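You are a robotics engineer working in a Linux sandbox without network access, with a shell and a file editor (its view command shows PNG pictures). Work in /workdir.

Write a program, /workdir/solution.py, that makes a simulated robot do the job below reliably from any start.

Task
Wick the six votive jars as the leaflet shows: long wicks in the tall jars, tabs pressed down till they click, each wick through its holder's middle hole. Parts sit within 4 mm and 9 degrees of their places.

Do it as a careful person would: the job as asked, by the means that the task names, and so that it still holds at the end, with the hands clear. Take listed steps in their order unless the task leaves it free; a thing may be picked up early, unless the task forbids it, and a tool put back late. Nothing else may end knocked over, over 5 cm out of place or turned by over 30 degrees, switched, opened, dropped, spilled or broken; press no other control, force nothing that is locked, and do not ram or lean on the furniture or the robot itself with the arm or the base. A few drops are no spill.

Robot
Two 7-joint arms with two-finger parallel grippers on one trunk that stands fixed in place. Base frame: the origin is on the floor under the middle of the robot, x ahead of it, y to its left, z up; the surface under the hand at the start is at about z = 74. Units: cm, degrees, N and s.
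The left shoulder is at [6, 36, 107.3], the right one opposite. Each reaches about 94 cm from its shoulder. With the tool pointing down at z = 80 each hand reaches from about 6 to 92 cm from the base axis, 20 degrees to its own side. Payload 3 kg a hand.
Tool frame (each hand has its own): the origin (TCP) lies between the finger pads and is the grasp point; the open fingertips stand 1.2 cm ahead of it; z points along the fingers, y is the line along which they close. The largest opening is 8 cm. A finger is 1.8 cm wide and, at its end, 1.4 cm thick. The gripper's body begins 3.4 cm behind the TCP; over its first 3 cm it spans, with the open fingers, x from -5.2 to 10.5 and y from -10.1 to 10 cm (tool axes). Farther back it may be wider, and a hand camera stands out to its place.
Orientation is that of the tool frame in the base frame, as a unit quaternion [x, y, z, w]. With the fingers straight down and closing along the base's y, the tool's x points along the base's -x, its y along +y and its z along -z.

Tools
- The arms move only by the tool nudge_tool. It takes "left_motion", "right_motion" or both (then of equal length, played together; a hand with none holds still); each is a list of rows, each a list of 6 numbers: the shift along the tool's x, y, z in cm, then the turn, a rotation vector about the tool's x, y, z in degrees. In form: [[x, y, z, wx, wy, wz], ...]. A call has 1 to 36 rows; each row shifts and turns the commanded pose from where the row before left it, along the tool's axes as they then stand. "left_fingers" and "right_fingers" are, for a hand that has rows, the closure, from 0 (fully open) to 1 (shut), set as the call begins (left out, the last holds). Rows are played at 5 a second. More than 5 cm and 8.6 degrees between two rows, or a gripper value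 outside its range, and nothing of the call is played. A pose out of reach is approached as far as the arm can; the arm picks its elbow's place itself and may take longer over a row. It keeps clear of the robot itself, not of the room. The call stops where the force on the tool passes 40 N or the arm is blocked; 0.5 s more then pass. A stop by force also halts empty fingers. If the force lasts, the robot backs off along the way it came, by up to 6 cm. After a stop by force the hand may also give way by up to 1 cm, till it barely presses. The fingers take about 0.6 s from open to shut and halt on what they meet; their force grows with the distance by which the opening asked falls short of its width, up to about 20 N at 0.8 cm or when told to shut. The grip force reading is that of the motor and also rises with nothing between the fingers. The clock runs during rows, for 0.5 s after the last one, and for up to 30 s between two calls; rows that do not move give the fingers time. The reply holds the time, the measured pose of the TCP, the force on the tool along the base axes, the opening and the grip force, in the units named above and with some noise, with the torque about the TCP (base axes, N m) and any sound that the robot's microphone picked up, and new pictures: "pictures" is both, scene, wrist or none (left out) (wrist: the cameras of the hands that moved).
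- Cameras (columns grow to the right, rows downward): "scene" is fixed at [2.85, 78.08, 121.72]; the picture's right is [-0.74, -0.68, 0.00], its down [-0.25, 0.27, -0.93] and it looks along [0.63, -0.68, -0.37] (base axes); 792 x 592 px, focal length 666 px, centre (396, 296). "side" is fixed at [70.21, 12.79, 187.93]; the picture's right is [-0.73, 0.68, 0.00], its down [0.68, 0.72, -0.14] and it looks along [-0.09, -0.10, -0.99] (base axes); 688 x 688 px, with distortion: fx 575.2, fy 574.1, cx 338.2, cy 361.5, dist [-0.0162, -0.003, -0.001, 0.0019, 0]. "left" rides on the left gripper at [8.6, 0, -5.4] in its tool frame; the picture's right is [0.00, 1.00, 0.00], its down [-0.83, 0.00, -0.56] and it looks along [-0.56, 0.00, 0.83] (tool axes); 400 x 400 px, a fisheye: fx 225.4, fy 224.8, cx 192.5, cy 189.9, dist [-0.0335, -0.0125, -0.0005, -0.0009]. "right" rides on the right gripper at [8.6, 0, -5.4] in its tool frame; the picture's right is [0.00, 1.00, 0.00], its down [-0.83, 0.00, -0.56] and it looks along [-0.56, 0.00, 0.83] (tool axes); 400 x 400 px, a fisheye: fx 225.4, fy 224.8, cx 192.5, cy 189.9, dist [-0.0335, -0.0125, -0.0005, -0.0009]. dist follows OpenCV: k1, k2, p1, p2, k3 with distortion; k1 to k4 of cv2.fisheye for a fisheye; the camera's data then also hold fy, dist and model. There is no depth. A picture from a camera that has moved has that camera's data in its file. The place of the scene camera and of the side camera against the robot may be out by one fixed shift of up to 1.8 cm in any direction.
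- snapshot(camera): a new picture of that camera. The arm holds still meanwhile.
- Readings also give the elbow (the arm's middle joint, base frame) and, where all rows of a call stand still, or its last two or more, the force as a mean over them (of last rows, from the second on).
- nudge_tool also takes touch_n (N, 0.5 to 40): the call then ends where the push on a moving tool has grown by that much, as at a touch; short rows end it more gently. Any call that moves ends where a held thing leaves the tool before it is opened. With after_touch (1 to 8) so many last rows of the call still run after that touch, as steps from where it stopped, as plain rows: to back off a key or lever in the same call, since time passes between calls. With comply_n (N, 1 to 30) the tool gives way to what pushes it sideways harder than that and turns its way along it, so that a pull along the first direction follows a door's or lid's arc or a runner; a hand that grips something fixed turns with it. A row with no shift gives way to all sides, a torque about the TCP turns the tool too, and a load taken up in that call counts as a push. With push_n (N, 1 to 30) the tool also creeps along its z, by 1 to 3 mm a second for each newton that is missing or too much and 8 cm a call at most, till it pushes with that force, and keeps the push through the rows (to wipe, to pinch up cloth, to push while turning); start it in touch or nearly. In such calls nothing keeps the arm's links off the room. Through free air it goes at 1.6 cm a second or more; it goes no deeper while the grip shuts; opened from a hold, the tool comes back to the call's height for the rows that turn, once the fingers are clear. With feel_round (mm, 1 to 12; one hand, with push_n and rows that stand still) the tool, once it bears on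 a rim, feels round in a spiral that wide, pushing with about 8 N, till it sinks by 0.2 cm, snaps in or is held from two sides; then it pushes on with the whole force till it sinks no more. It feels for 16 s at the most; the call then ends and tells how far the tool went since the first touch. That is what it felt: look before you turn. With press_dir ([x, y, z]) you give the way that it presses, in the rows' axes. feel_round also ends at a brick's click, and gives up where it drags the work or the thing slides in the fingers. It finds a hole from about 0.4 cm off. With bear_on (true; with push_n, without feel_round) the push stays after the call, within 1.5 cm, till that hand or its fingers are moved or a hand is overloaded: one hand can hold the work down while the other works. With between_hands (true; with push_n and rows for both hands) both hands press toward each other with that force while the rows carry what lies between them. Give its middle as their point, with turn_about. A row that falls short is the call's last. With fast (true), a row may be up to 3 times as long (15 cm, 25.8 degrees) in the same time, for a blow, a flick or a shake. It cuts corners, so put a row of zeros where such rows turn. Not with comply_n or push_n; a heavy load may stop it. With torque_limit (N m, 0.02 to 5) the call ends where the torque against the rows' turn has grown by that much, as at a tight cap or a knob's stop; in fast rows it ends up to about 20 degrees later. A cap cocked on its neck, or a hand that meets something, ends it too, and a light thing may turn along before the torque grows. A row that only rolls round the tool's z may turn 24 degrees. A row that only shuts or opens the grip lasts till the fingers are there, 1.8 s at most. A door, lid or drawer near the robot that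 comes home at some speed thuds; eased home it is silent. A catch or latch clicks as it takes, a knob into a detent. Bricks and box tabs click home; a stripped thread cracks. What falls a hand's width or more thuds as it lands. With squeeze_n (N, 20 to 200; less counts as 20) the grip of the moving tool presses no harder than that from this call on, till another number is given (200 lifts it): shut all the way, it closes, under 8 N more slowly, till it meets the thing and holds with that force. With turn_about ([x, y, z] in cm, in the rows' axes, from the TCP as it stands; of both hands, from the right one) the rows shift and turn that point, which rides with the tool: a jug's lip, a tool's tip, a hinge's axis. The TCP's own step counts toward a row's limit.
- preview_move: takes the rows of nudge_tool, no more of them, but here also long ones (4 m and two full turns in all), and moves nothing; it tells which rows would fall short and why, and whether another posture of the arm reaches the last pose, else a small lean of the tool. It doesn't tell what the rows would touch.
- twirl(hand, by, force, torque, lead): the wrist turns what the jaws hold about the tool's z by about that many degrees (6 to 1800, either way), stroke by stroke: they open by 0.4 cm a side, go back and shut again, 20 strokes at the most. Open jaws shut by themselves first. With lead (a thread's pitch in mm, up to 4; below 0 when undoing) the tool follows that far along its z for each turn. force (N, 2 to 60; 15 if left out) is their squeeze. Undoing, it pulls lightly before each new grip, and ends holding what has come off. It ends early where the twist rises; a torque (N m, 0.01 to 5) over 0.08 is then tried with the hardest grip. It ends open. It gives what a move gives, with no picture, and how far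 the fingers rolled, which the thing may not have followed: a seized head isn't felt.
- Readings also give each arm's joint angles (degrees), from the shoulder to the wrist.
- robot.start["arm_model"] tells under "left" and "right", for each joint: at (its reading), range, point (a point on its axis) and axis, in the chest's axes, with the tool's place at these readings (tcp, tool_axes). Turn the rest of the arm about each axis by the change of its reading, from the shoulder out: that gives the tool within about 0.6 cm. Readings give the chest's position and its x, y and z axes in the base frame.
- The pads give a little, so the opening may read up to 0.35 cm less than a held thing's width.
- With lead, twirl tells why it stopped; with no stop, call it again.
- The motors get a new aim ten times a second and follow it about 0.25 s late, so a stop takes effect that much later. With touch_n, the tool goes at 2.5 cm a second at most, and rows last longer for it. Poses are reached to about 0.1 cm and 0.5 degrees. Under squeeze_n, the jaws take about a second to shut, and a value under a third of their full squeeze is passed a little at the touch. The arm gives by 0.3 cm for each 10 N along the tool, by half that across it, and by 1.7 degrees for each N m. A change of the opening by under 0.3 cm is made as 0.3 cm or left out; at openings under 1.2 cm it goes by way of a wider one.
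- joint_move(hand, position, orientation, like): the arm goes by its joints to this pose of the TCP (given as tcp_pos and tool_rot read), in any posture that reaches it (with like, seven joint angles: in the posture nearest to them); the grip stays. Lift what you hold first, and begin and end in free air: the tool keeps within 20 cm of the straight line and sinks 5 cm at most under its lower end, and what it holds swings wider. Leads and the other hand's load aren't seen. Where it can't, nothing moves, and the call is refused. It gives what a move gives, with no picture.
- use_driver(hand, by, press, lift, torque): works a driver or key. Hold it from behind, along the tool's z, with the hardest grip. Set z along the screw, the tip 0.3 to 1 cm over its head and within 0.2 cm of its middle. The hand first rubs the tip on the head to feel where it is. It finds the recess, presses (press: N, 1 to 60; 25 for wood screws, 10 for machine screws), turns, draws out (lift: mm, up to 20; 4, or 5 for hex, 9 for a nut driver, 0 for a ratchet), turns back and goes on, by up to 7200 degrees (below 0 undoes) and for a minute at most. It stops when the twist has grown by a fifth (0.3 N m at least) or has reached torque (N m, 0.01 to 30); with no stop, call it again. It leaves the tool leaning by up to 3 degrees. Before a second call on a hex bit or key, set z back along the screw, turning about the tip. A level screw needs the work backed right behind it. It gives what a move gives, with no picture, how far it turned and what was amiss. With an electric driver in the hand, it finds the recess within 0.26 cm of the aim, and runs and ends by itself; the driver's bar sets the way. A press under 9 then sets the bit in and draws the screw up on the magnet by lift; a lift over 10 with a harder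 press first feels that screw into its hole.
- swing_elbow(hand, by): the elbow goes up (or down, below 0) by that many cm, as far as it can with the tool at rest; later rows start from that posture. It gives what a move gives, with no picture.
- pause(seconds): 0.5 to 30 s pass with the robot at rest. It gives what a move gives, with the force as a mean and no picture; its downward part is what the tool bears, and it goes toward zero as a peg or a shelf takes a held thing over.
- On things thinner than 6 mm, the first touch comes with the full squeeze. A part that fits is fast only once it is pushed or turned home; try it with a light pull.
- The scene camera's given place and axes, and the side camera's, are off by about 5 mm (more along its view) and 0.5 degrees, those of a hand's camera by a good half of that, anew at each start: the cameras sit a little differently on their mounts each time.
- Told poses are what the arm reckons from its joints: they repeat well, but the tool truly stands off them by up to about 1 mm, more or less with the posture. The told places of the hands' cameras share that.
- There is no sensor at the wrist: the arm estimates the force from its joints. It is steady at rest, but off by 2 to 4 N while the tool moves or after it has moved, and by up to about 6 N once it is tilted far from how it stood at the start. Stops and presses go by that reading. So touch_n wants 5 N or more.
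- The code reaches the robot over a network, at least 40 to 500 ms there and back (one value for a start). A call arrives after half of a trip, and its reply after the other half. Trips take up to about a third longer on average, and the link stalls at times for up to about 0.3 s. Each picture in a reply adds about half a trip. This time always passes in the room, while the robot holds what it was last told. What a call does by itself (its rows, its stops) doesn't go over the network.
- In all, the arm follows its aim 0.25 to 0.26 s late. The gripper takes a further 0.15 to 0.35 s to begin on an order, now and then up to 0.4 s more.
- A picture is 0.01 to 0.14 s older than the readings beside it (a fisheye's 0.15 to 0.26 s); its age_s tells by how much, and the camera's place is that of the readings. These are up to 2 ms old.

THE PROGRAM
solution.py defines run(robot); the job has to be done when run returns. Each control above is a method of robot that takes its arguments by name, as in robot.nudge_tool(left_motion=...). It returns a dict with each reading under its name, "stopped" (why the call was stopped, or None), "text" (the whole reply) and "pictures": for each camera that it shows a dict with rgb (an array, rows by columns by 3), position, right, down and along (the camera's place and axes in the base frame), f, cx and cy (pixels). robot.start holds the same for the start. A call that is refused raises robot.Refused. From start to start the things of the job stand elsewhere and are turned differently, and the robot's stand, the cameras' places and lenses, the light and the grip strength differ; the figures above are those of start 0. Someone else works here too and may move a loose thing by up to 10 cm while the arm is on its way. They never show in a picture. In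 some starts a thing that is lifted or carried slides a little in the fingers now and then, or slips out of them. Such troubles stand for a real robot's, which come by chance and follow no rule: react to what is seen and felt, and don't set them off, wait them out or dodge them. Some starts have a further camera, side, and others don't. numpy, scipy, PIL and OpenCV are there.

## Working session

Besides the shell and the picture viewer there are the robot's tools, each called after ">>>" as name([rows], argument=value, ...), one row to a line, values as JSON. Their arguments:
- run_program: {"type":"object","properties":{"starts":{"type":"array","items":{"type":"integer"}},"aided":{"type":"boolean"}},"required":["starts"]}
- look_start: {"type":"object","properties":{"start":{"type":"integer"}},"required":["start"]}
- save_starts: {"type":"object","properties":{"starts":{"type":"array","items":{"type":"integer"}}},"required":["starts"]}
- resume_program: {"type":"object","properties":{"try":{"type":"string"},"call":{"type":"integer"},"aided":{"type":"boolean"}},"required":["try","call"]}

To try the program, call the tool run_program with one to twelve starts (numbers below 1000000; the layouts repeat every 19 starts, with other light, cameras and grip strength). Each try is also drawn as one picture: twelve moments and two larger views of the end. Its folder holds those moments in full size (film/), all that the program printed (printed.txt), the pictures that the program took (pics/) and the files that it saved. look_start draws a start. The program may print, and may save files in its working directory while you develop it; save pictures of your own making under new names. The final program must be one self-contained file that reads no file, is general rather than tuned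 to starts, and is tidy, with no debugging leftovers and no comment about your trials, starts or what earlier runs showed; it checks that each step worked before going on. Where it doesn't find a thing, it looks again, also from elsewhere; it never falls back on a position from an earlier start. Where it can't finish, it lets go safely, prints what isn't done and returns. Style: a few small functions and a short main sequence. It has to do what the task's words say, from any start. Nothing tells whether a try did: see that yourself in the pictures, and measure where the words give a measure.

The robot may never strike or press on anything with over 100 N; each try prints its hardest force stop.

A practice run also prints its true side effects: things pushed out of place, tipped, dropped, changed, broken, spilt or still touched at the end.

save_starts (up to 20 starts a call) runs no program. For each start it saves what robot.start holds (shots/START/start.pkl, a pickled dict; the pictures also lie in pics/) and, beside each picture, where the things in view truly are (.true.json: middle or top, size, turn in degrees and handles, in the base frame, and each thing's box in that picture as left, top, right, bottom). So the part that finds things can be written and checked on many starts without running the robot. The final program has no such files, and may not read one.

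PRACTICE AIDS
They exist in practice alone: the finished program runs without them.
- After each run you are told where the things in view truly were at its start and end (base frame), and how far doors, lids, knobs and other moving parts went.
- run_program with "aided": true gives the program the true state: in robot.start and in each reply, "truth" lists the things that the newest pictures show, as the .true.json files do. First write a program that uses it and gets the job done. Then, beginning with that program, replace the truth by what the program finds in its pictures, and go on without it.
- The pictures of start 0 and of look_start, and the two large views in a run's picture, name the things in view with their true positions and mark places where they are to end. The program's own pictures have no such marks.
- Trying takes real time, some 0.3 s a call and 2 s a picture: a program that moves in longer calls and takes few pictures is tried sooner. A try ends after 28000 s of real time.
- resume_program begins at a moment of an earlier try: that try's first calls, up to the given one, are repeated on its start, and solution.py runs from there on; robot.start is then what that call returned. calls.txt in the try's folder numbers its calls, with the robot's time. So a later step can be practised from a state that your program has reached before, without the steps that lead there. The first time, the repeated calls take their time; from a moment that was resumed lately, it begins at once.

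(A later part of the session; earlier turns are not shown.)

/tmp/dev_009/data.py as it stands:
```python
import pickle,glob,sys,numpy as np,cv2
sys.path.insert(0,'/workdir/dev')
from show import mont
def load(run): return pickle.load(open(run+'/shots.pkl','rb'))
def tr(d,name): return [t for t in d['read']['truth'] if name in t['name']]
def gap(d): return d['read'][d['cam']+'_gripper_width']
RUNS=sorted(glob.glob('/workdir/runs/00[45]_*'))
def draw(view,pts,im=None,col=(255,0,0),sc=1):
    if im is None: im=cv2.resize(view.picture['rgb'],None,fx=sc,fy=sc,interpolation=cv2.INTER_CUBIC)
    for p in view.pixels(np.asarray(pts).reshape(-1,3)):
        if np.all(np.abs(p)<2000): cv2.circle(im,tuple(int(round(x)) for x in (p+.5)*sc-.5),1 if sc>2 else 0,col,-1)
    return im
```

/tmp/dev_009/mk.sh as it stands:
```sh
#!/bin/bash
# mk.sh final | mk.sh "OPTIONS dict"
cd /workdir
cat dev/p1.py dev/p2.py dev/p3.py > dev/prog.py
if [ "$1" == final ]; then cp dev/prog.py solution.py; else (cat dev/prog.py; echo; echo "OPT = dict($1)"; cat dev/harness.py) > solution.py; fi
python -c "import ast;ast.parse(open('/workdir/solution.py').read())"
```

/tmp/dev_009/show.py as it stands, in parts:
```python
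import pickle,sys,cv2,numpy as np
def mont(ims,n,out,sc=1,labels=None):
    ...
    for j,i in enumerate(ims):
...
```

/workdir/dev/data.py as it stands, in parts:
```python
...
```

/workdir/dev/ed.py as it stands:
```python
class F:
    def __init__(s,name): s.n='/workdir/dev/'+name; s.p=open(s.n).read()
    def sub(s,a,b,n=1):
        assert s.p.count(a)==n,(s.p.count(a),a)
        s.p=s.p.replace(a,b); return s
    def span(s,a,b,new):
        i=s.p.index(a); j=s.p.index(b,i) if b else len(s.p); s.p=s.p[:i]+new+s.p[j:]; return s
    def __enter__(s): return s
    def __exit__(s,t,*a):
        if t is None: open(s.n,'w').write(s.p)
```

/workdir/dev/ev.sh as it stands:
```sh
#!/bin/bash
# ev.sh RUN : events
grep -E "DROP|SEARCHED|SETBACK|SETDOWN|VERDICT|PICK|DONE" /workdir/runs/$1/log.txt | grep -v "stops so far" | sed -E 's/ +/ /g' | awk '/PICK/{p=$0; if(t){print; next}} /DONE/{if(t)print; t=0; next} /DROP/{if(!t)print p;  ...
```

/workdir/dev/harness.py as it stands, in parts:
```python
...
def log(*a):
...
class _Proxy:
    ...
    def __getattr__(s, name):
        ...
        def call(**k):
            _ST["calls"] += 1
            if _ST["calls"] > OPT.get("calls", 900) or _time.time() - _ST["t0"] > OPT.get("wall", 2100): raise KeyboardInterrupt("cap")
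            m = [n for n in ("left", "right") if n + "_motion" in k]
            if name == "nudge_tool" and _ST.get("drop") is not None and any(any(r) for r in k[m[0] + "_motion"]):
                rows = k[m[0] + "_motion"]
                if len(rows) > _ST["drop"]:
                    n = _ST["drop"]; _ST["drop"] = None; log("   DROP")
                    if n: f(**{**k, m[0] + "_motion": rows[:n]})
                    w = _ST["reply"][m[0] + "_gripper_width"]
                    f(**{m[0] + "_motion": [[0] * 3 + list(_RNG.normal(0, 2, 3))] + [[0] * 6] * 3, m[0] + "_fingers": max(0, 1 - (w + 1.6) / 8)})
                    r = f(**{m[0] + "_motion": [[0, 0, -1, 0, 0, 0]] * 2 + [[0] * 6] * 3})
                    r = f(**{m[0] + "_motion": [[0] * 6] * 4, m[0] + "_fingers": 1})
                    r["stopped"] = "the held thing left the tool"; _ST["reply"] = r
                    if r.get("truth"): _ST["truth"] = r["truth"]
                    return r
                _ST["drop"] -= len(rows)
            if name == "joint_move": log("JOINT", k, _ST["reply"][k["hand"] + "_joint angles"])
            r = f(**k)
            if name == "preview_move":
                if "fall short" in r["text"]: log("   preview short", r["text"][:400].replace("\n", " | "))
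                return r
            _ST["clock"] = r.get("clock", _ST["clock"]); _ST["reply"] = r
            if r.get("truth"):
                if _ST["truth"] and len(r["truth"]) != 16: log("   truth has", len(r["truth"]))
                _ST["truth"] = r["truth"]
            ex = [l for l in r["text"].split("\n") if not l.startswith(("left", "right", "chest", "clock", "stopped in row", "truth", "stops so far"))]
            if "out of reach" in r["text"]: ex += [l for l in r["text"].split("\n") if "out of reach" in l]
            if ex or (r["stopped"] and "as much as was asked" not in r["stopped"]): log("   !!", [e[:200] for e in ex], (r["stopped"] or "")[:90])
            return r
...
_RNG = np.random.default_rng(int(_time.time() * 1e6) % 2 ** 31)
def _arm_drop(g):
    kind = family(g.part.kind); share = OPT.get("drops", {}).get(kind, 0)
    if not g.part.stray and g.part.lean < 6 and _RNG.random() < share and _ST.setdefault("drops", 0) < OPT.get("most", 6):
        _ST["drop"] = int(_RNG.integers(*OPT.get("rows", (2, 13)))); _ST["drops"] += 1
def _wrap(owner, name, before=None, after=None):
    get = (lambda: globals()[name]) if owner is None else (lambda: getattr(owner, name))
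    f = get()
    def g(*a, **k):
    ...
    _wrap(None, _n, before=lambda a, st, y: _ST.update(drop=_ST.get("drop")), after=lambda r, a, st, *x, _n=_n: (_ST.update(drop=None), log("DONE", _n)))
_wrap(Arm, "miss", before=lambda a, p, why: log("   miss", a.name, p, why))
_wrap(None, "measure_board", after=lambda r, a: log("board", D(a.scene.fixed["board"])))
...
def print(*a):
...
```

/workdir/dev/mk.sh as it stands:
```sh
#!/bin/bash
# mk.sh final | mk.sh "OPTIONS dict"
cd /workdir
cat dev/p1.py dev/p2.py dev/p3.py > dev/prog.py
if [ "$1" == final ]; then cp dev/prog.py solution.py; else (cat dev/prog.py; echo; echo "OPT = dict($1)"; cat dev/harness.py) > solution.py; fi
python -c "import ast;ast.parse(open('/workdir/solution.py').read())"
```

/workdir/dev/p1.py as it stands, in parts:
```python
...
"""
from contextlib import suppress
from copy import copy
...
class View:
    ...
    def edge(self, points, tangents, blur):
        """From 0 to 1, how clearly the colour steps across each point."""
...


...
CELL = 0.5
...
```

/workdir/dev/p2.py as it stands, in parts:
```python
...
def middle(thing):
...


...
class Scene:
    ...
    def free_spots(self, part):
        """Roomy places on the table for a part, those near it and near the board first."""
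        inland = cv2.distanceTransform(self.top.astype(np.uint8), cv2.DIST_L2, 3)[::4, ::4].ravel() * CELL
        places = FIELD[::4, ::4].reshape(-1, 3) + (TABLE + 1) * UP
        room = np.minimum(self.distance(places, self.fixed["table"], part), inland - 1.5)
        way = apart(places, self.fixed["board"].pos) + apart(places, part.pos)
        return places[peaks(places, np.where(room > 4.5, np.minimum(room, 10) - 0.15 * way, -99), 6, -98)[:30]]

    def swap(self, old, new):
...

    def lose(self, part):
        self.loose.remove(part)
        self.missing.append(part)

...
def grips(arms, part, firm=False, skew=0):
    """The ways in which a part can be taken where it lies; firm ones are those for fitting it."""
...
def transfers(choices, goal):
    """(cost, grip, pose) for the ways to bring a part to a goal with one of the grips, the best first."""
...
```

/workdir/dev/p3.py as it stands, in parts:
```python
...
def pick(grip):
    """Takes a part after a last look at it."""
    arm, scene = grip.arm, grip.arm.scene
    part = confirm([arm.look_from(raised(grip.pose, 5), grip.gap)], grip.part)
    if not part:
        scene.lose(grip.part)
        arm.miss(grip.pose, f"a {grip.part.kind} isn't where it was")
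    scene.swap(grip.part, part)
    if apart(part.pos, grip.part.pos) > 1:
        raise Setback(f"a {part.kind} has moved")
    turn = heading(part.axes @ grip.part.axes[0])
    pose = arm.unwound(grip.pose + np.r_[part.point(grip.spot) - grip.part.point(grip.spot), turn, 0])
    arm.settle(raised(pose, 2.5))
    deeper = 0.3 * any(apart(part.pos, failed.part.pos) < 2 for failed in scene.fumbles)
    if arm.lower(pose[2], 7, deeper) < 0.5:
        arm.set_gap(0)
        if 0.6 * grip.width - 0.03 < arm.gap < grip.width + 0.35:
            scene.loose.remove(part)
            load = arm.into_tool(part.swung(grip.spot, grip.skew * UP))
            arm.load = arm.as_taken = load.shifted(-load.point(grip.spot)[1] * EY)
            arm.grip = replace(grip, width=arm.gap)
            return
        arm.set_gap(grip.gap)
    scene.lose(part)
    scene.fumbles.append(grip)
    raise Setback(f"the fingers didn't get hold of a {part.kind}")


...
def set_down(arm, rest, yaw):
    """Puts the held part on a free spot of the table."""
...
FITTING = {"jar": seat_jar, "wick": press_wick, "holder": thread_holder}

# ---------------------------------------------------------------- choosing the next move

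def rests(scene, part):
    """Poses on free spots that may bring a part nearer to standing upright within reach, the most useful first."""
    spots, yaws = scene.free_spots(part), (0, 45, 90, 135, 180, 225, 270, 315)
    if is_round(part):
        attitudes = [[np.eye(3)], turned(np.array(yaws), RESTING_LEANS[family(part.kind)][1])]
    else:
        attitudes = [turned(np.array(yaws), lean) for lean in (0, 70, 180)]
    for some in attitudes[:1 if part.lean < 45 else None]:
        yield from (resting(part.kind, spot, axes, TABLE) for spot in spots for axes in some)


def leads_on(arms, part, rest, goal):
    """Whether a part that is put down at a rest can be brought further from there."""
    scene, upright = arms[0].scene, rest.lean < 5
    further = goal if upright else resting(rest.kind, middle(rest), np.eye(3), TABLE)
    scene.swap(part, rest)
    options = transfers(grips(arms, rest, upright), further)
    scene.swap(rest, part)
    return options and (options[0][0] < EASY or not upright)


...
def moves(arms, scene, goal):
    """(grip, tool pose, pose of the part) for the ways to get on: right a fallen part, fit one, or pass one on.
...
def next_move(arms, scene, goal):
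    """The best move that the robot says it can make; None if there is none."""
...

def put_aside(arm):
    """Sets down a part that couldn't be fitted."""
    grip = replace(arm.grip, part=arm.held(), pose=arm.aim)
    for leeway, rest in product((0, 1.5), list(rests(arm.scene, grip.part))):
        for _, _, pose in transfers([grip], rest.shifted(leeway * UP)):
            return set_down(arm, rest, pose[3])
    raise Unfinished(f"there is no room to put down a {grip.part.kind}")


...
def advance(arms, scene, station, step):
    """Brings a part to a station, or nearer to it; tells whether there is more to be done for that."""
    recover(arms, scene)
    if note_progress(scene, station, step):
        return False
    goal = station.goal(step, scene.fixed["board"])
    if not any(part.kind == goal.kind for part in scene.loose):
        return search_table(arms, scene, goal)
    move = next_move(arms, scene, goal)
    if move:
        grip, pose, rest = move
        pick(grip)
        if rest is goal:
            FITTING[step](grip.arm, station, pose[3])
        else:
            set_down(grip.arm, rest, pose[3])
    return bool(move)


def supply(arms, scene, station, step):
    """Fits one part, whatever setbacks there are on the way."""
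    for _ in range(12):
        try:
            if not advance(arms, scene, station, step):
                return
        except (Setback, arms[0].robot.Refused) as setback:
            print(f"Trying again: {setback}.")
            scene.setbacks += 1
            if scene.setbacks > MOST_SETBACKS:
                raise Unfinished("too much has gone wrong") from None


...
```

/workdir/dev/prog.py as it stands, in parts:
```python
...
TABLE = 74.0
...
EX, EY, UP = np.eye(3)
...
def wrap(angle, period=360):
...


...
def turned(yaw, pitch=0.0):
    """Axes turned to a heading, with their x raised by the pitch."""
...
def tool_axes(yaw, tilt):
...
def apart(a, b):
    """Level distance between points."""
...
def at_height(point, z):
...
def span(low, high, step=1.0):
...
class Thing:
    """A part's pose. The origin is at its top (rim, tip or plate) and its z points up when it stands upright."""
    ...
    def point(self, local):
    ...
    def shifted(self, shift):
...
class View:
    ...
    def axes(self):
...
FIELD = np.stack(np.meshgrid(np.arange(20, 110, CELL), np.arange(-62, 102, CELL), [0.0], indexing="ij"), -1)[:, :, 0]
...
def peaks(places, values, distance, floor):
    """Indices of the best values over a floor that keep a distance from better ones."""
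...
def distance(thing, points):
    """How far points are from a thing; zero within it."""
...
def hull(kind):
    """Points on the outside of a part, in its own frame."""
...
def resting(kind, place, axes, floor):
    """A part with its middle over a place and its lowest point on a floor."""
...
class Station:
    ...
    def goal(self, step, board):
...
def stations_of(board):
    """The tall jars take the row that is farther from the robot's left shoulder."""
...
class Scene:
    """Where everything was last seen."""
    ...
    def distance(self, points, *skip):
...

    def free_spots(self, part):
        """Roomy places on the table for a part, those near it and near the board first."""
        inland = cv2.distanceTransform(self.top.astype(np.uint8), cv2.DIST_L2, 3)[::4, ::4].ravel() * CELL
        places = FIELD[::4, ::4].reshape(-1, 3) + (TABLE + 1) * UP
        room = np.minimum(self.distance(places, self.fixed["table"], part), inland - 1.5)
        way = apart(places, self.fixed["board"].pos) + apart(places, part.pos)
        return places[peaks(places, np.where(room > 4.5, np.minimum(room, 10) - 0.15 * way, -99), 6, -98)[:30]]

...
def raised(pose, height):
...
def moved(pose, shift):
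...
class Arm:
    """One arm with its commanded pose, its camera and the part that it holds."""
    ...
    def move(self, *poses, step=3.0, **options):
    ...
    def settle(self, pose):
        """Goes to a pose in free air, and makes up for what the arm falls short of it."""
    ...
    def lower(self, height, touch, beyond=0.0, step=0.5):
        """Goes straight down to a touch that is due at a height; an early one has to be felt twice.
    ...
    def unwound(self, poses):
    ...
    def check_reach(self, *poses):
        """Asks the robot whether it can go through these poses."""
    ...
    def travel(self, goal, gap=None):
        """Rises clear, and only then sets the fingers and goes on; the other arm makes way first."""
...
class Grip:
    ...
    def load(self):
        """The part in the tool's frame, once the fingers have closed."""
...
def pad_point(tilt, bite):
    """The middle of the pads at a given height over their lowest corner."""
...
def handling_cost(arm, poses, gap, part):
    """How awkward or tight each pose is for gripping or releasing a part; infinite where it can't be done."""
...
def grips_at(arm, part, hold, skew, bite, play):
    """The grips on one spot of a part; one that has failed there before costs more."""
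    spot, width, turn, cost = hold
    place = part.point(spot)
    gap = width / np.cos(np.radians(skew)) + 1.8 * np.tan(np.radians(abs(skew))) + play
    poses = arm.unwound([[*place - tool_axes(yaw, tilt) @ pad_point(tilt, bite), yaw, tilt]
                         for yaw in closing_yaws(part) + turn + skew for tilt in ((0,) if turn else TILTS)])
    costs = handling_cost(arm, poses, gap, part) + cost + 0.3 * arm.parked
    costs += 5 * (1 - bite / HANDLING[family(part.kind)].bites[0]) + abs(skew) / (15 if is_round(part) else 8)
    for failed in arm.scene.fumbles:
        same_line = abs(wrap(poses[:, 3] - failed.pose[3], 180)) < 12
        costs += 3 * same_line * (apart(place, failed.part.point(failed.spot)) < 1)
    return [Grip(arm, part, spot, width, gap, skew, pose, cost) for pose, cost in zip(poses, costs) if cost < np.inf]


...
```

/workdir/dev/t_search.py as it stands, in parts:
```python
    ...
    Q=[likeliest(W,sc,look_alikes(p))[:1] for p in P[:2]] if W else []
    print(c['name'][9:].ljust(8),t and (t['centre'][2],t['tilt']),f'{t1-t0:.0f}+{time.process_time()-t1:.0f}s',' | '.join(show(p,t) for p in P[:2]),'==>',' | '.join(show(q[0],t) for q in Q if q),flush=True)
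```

```bash
cd /workdir/dev; python - <<'E'
from ed import F
with F('p2.py') as f:
    f.sub('def free_spots(self, part):','def free_spots(self, part, spacing):')
    f.sub('''        return places[peaks(places, np.where(room > 4.5, np.minimum(room, 10) - 0.15 * way, -99), 6, -98)[:30]]''',
          '''        return places[peaks(places, np.where(room > 4.5, np.minimum(room, 10) - 0.15 * way, -99), spacing, -98)]''')
    f.sub('''    """The grips on one spot of a part; one that has failed there before costs more."""''',
          '''    """The grips on one spot of a part; one that has failed there costs more, and is dropped if it fails again."""''')
    f.span('    for failed in arm.scene.fumbles:\n','    return [Grip(arm, part, spot','''    failures = sum((abs(wrap(poses[:, 3] - failed.pose[3], 180)) < 12) * 1 for failed in arm.scene.fumbles
                   if apart(place, failed.part.point(failed.spot)) < 1)
    costs += np.where(failures < 2, 3 * failures, np.inf)
''')
with F('p3.py') as f:
    f.sub('spots, yaws = scene.free_spots(part), (0,','spots, yaws = scene.free_spots(part, 6)[:30], (0,')
    f.sub('''    if arm.lower(pose[2], 7, deeper) < 0.5:''','''    if arm.lower(pose[2], 7, deeper) < 0.5 + deeper:''')
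    f.sub('''def put_aside(arm):''','''def drags(arms, scene, holder):
    """(arm, pose, shift) for the ways to drag a holder along the table to a roomier spot."""
    presses = [[*holder.pos - tool_axes(yaw, tilt) @ pad_point(tilt, 0), yaw, tilt]
               for yaw in range(0, 360, 10) for tilt in range(-40, 41, 10)]
    for spot in scene.free_spots(holder, 3):
        way = np.linspace(0, at_height(spot - holder.pos, 0), 13)
        room = scene.distance(holder.point(hull("holder")) + way[1:, None], scene.fixed["table"], holder).min()
        for arm in arms if room > 0.2 and 4 < apart(spot, holder.pos) < 25 else ():
            poses = arm.unwound(presses)
            costs = np.max([handling_cost(arm, moved(poses, shift + 0.5 * UP), 0, holder) for shift in way[::2]], 0)
            if costs.min() < np.inf:
                yield arm, poses[costs.argmin()], way[-1]


def drag_clear(arms, scene):
    """Drags a fallen holder that the fingers can't get round, under their tips; tells whether there was one."""
    for holder in (part for part in scene.loose if part.kind == "holder" and part.stray):
        for arm, pose, shift in drags(arms, scene, holder):
            arm.check_reach(pose, moved(pose, shift))
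            arm.travel(raised(pose, 3), 0)
            arm.settle(raised(pose, 1))
            arm.lower(pose[2], 5, 0.5)
            scene.loose.remove(holder)
            scene.missing.append(holder.shifted(shift / 2))
            arm.move(moved(arm.aim, shift), step=0.5, push_n=7, press_dir=(-UP @ arm.axes).tolist())
            arm.move(raised(arm.aim, 3))
            return True
    return False


def put_aside(arm):''')
    f.span('    move = next_move(arms, scene, goal)\n    if move:\n        grip, pose, rest = move','def supply(','''    move = next_move(arms, scene, goal)
    if not move:
        return step == "holder" and drag_clear(arms, scene)
    grip, pose, rest = move
    pick(grip)
    if rest is goal:
        FITTING[step](grip.arm, station, pose[3])
    else:
        set_down(grip.arm, rest, pose[3])
    return True


''')
E
grep -n "free_spots" *.py | grep -v prog.py; cd ..; dev/mk.sh final; awk 'length>120' solution.py
cat > dev/t_drag.py <<'E'
import sys,glob,re,time; sys.path.insert(0,'dev')
from data import *
from prog import *
np.set_printoptions(precision=1,suppress=True)
rng=np.random.default_rng(int(sys.argv[1]))
class Rb:
    start={f'{n}_{k}':v for n in ('left','right') for k,v in dict(tcp_pos=[50,0,104],tool_rot=[0,1,0,0],gripper_width=8,finger_force=0).items()}
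def arms_of(sc):
    arms=l,r=Arm(Rb,'left',sc),Arm(Rb,'right',sc); l.other,r.other=r,l; return arms
for run in sys.argv[2:]:
    d=[s['scene'] for s in load('runs/018_start'+run) if s['scene']][-1]
    sc=Scene(); sc.fixed={k:Thing(*v) for k,v in d['fixed'].items()}; sc.top=d['top']; b=sc.fixed['board']; sc.stations=stations_of(b)
    for st in sc.stations:
        for step in FITTING: st.parts[step]=st.goal(step,b)
    last=sc.stations[-1]; goal=last.parts.pop('holder'); arms=arms_of(sc)
    cases={'87':[((54.2,2.36),0,180)],'88':[((63.5,13.6),1,180)]}.get(run,[])
    while len(cases)<9:
        p=b.point([rng.uniform(-20,20),rng.uniform(-15,15),0]); c=(p[:2],rng.uniform(0,180),rng.choice([0,180,180]))
        h=resting('holder',p,turned(c[1],c[2]),TABLE)
        if sc.distance(h.point(hull('holder')),sc.fixed['table']).min()>0.1 and distance(b,p)<3.5 and apart(p,sc.fixed['rack'].pos)<32: cases.append(c)
    for p,yaw,lean in cases:
        h=replace(resting('holder',np.r_[p,0],turned(yaw,lean),TABLE),stray=True); sc.loose=[h]; t=time.process_time()
        m=next(moves(arms,sc,goal),None); t1=time.process_time(); g=next(drags(arms,sc,h),None)
        print(run,(np.r_[p,0]-b.pos)@b.axes[:,:2],round(wrap(yaw-b.yaw,180)),lean,'move',m and round(m[0].cost,1),f'{t1-t:.0f}s','drag',g and (g[0].name,g[1][3:],g[2][:2]),f'{time.process_time()-t1:.0f}s',flush=True)
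E
export OMP_NUM_THREADS=1; (python dev/t_drag.py 0 87 89 >/tmp/a 2>&1 &  python dev/t_drag.py 1 88 91 > /tmp/b 2>&1; wait); cat /tmp/a /tmp/b | sed 's/array//g'
```

```text
e24.py:3:    f.span('    def is_free(self, part):','    def free_spots','''    def is_free(self, part):
p2.py:177:    def free_spots(self, part, spacing):
p3.py:337:    spots, yaws = scene.free_spots(part, 6)[:30], (0, 45, 90, 135, 180, 225, 270, 315)
p3.py:407:    for spot in scene.free_spots(holder, 3):
87 [-17.9   3.4] -86 180 move None 2s drag None 1s
87 [-15.1 -12.7] 10 0 move 12.2 2s drag ('left', ([ 10., -20.]), ([ 3.5, 10.1])) 1s
87 [-18.  -7.] -74 0 move 17.6 2s drag ('left', ([-50., -20.]), ([-2.6, -3.4])) 1s
87 [-18.4  -9.4] -70 180 move None 178s drag ('left', ([-120.,  -20.]), ([-4.9, -2.9])) 1s
87 [-17.9  -8.3] -71 0 move 11.2 2s drag ('left', ([-40., -20.]), ([-3.9, -3.5])) 1s
87 [-16.6  10.9] 57 180 move 8.2 27s drag None 1s
87 [-15.9  10.8] 43 180 move 12.5 8s drag None 1s
87 [-4.8 12.8] -18 0 move None 3s drag ('left', ([-10.,  20.]), ([-1.7,  6. ])) 1s
87 [-16.7   2.6] -85 180 move None 2s drag None 1s
89 [  2.9 -12.7] -10 0 move None 2s drag ('left', ([-90., -20.]), ([-0.7, -5.4])) 1s
89 [-17.5  -9.7] -69 0 move 6.7 2s drag None 0s
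89 [ -2.7 -13. ] -12 180 move None 2s drag ('left', ([-100.,  -30.]), ([ 4.8, -4.4])) 1s
89 [-16.5  -9.8] -51 0 move 12.0 2s drag None 1s
89 [-10.8 -12.6] -15 180 move None 2s drag ('left', ([-110.,  -30.]), ([12.9, -4. ])) 1s
89 [  2.3 -13. ] 6 180 move None 2s drag ('left', ([-110.,  -30.]), ([-0.1, -5. ])) 1s
89 [-12.2 -12.6] -15 180 move None 2s drag ('left', ([-110.,  -30.]), ([14.3, -3.8])) 1s
89 [-17.2 -11.3] -12 180 move 9.7 51s drag ('left', ([-110.,  -30.]), ([19.5, -4.6])) 1s
89 [-18.   -9.6] -74 180 move 14.1 42s drag None 0s
88 [ -0.6 -12.4] -5 180 move None 2s drag None 1s
88 [-16.8  -6.8] -82 0 move None 2s drag None 1s
88 [ 16.2 -12.1] 62 180 move None 53s drag None 1s
88 [ 10.2 -12.7] 19 180 move None 1s drag None 1s
88 [-18.1  -8. ] -85 0 move 8.5 2s drag None 1s
88 [-17.9  -2.6] 75 0 move 10.5 2s drag None 1s
88 [ 15.4 -12.4] 41 180 move 7.3 9s drag None 0s
88 [-16.9 -12.3] -11 180 move 9.9 59s drag None 1s
88 [-18.5  -0.2] 86 0 move 8.0 2s drag None 1s
91 [-14.6  12.4] 44 180 move 8.9 47s drag ('left', ([-0., 20.]), ([-4.7,  3.7])) 1s
91 [-8.  11.7] -4 0 move None 2s drag ('left', ([ 0., 30.]), ([-5.6,  3.2])) 1s
91 [-17.1  -0.7] -81 180 move None 1s drag ('left', ([-110.,  -30.]), ([-17.8,  -1.5])) 1s
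91 [-17.    9.2] 79 0 move 8.2 3s drag ('left', ([70.,  0.]), ([-7.9,  2.3])) 1s
91 [-17.   12.5] 55 180 move 8.3 80s drag ('left', ([50.,  0.]), ([-4.6,  4.1])) 1s
91 [-18.    6.3] 71 180 move None 52s drag ('left', ([-90., -20.]), ([-10.8,   3.3])) 1s
91 [-18.4   9.5] 87 0 move 6.0 0s drag ('left', ([30.,  0.]), ([-7.6,  1.6])) 1s
91 [-18.4  -2. ] -71 0 move None 1s drag ('left', ([70., 20.]), ([-19.1,  -0.2])) 1s
91 [-7.2 12.2] 4 180 move None 2s drag ('left', ([ 0., 20.]), ([-5.1,  2.4])) 1s
```

```bash
cd /workdir; cat > dev/t_drag_plot.py <<'E'
import sys; sys.path.insert(0,'dev')
from data import *
from prog import *
ims=[]
for run,c in (('87',((54.2,2.36),0,180)),('88',((63.5,13.6),1,180))):
    d=[s['scene'] for s in load('runs/018_start'+run) if s['scene']][-1]
    sc=Scene(); sc.fixed={k:Thing(*v) for k,v in d['fixed'].items()}; sc.top=d['top']
    h=resting('holder',np.r_[c[0],0],turned(c[1],c[2]),TABLE); sc.loose=[h]
    im=np.zeros(sc.top.shape+(3,),np.uint8); im[sc.top]=(60,120,120); im[sc.distance(FIELD+(TABLE+.5)*UP,sc.fixed['table'],h)==0]=(200,150,80)
    im[distance(h,FIELD+(TABLE+.5)*UP)==0]=255
    for s in sc.free_spots(h,3): im[int((s[0]-20)*2),int((s[1]+62)*2)]=(255,0,0)
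    ims.append(cv2.resize(im[::-1,::-1][20:,60:260],None,fx=3,fy=3,interpolation=cv2.INTER_NEAREST))
cv2.imwrite('/tmp/v.png',np.hstack(ims)[...,::-1])
E
python dev/t_drag_plot.py
```

```text
(no output)
```

View /tmp/v.png

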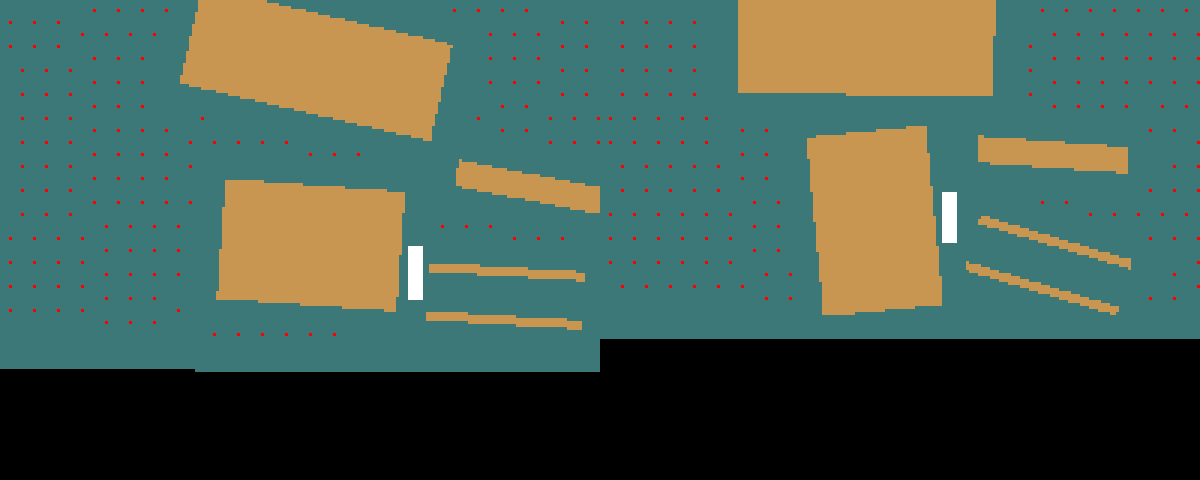

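```bash
cd /workdir/dev; python - <<'E'
from ed import F
with F('p2.py') as f:
    f.sub('def free_spots(self, part, spacing):','def free_spots(self, part):')
    f.sub('-99), spacing, -98)]','-99), 6, -98)[:30]]')
    f.sub('''        inland = cv2.distanceTransform(self.top.astype(np.uint8), cv2.DIST_L2, 3)[::4, ::4].ravel() * CELL
        places = FIELD[::4, ::4].reshape(-1, 3) + (TABLE + 1) * UP
        room = np.minimum(self.distance(places, self.fixed["table"], part), inland - 1.5)
''','''        places = FIELD[::4, ::4].reshape(-1, 3) + (TABLE + 1) * UP
        room = np.minimum(self.distance(places, self.fixed["table"], part), self.inland()[::4, ::4].ravel() - 1.5)
''')
    f.sub('''    def free_spots(self, part):''','''    def inland(self):
        """How far each cell of the plan view is from the table's edge."""
        return cv2.distanceTransform(self.top.astype(np.uint8), cv2.DIST_L2, 3) * CELL

    def free_spots(self, part):''')
    f.sub('''    def lose(self, part):''','''    @contextmanager
    def supposing(self, part, elsewhere):
        self.swap(part, elsewhere)
        yield
        self.swap(elsewhere, part)

    def lose(self, part):''')
with F('p1.py') as f:
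    f.sub('from contextlib import suppress','from contextlib import contextmanager, suppress')
with F('p3.py') as f:
    f.sub('scene.free_spots(part, 6)[:30]','scene.free_spots(part)')
    f.sub('for lean in (0, 70, 180)]','for lean in (0, TOPPLING, 180)]')
    f.span('    scene, upright = arms[0].scene, rest.lean < 5\n','    return options and','''    upright, righted = rest.lean < 5, turned(rest.yaw, TOPPLING if rest.lean > 175 else 0)
    further = goal if upright else resting(rest.kind, middle(rest), righted, TABLE)
    with arms[0].scene.supposing(part, rest):
        options = transfers(grips(arms, rest, upright), further)
''')
    f.sub('''choosing the next move

''','''choosing the next move

TOPPLING = 70  # a holder that is let go at this lean falls upright


''')
    f.span('def drags(arms, scene, holder):','def drag_clear','''def drag_shifts(arms, scene, holder):
    """Free shifts along the table that bring a holder to where it can be gripped, the roomiest first."""
    skip = scene.fixed["table"], holder
    shifts = FIELD[::2, ::2][scene.inland()[::2, ::2] > 4] - at_height(holder.pos, 0)
    shifts = shifts[abs(apart(shifts, 0 * UP) - 12) < 9]
    ways = holder.point(hull("holder")) + np.linspace(0.1, 1, 10)[:, None, None, None] * shifts[:, None]
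    room, headroom = scene.distance(ways, *skip).min(-1), scene.distance(holder.pos + shifts + 5 * UP, *skip)
    merit = np.minimum(headroom, 9) + 2 * np.minimum(room[-1], 2) - 0.1 * apart(shifts, 0 * UP)
    for shift in shifts[peaks(shifts, merit * (room.min(0) > 0.15), 2, 0)]:
        there = holder.shifted(shift)
        with scene.supposing(holder, there):
            grippable = grips(arms, there)
        if grippable:
            yield shift


def drags(arms, scene, holder):
    """(arm, pose, shift) for the ways to drag a holder under the shut fingertips."""
    presses = [[*holder.pos - tool_axes(yaw, tilt) @ pad_point(tilt, 0), yaw, tilt]
               for yaw in range(0, 360, 10) for tilt in range(-40, 41, 10)]
    for shift in drag_shifts(arms, scene, holder):
        for arm in arms:
            poses = arm.unwound(presses)
            costs = np.max([handling_cost(arm, moved(poses, share * shift + 0.5 * UP), 0, holder)
                            for share in np.linspace(0, 1, 7)], axis=0)
            if costs.min() < np.inf:
                yield arm, poses[costs.argmin()], shift


''')
    f.sub('''    """Drags a fallen holder that the fingers can't get round, under their tips; tells whether there was one."""''','''    """Drags out a fallen holder that the fingers can't get round; tells whether there was one."""''')
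E
cd ..; dev/mk.sh final; awk 'length>120' solution.py
export OMP_NUM_THREADS=1; (python dev/t_drag.py 0 87 89 >/tmp/a 2>&1 &  python dev/t_drag.py 1 88 91 > /tmp/b 2>&1; wait); cat /tmp/a /tmp/b | sed 's/array//g' | grep -E "None|Err|line"
```

```text
87 [-17.9   3.4] -86 180 move None 2s drag ('left', ([-80., -30.]), ([-12.2,   1.6])) 2s
87 [-4.8 12.8] -18 0 move None 2s drag ('left', ([-10.,  20.]), ([-3.7,  1. ])) 2s
87 [-16.7   2.6] -85 180 move None 2s drag ('left', ([-90., -40.]), ([-13.1,   0.6])) 3s
89 [  2.9 -12.7] -10 0 move None 2s drag ('left', ([-100.,  -20.]), ([ 0.3, -5.4])) 4s
89 [ -2.7 -13. ] -12 180 move None 2s drag ('left', ([-110.,  -40.]), ([ 5.8, -4.4])) 3s
89 [-10.8 -12.6] -15 180 move None 2s drag ('left', ([-110.,  -30.]), ([13.9, -4. ])) 3s
89 [  2.3 -13. ] 6 180 move None 3s drag ('left', ([-110.,  -30.]), ([ 0.9, -5. ])) 3s
89 [-12.2 -12.6] -15 180 move None 2s drag ('left', ([-120.,  -30.]), ([15.3, -3.8])) 2s
88 [ -0.6 -12.4] -5 180 move None 2s drag ('left', ([-110.,  -40.]), ([13.5, -1.6])) 5s
88 [-16.8  -6.8] -82 0 move None 1s drag ('left', ([10., 30.]), ([ 1.2, -9.5])) 1s
88 [ 16.2 -12.1] 62 180 move 12.8 3s drag None 7s
88 [ 10.2 -12.7] 19 180 move None 1s drag ('left', ([-90., -30.]), ([-4.3, -2.4])) 3s
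88 [ 15.4 -12.4] 41 180 move 7.3 10s drag None 3s
91 [-8.  11.7] -4 0 move None 1s drag ('left', ([ 0., 30.]), ([-6.6,  1.2])) 2s
91 [-17.1  -0.7] -81 180 move None 1s drag ('left', ([-110.,  -30.]), ([-18.8,  -0.5])) 3s
91 [-18.4  -2. ] -71 0 move None 1s drag ('left', ([70., 20.]), ([-19.1,  -0.2])) 3s
91 [-7.2 12.2] 4 180 move None 2s drag ('left', ([ 0., 20.]), ([-7.1,  0.4])) 2s
```

```bash
cd /workdir/dev; python - <<'E'
from ed import F
with F('harness.py') as f:
    f.sub('''                rows = k[m[0] + "_motion"]
''','''                rows = k[m[0] + "_motion"]
                if _ST.get("gap"):
                    board, want = _ST["gap"]; _ST["drop"] = 999
                    pos = np.array(_ST["reply"][m[0] + "_tcp_pos"]); ax = Rotation.from_quat(_ST["reply"][m[0] + "_tool_rot"]).as_matrix()
                    for i, r in enumerate(rows):
                        hit = [u for u in np.linspace(.05, 1, 20) if distance(board, at_height(pos + ax @ r[:3] * u, 75)) < want]
                        if hit and np.linalg.norm((ax @ r[:3])[:2]) > .5:
                            rows = rows[:i] + [list(np.array(r) * hit[0]), [0] * 6, [0] * 6, [0] * 6]; _ST["drop"] = i + 3; _ST["gap"] = None; break
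                        pos = pos + ax @ r[:3]; ax = ax @ Rotation.from_rotvec(r[3:], degrees=True).as_matrix()
''')
    f.sub('''_ST["drops"] += 1
''','''_ST["drops"] += 1
        _ST["gap"] = OPT.get("gap") and kind == "holder" and (g.arm.scene.fixed["board"], _RNG.uniform(1.8, 3.5))
''')
    f.sub('''_wrap(Arm, "miss",''','''_wrap(None, "drag_clear", before=lambda a, sc: log("DRAG?", *map(D, sc.loose)), after=lambda r, a, sc: log("DRAGGED", r, a[0].aim, *map(D, sc.missing)))
_wrap(Arm, "miss",''')
E
sed -i 's/DROP|SEARCHED/DRAG|DROP|SEARCHED/' ev.sh; cd ..; dev/mk.sh "drops=dict(jar=.12,holder=.45),most=3,gap=True,rows=(8,30),calls=900,wall=2400"
```

```text
(no output)
```

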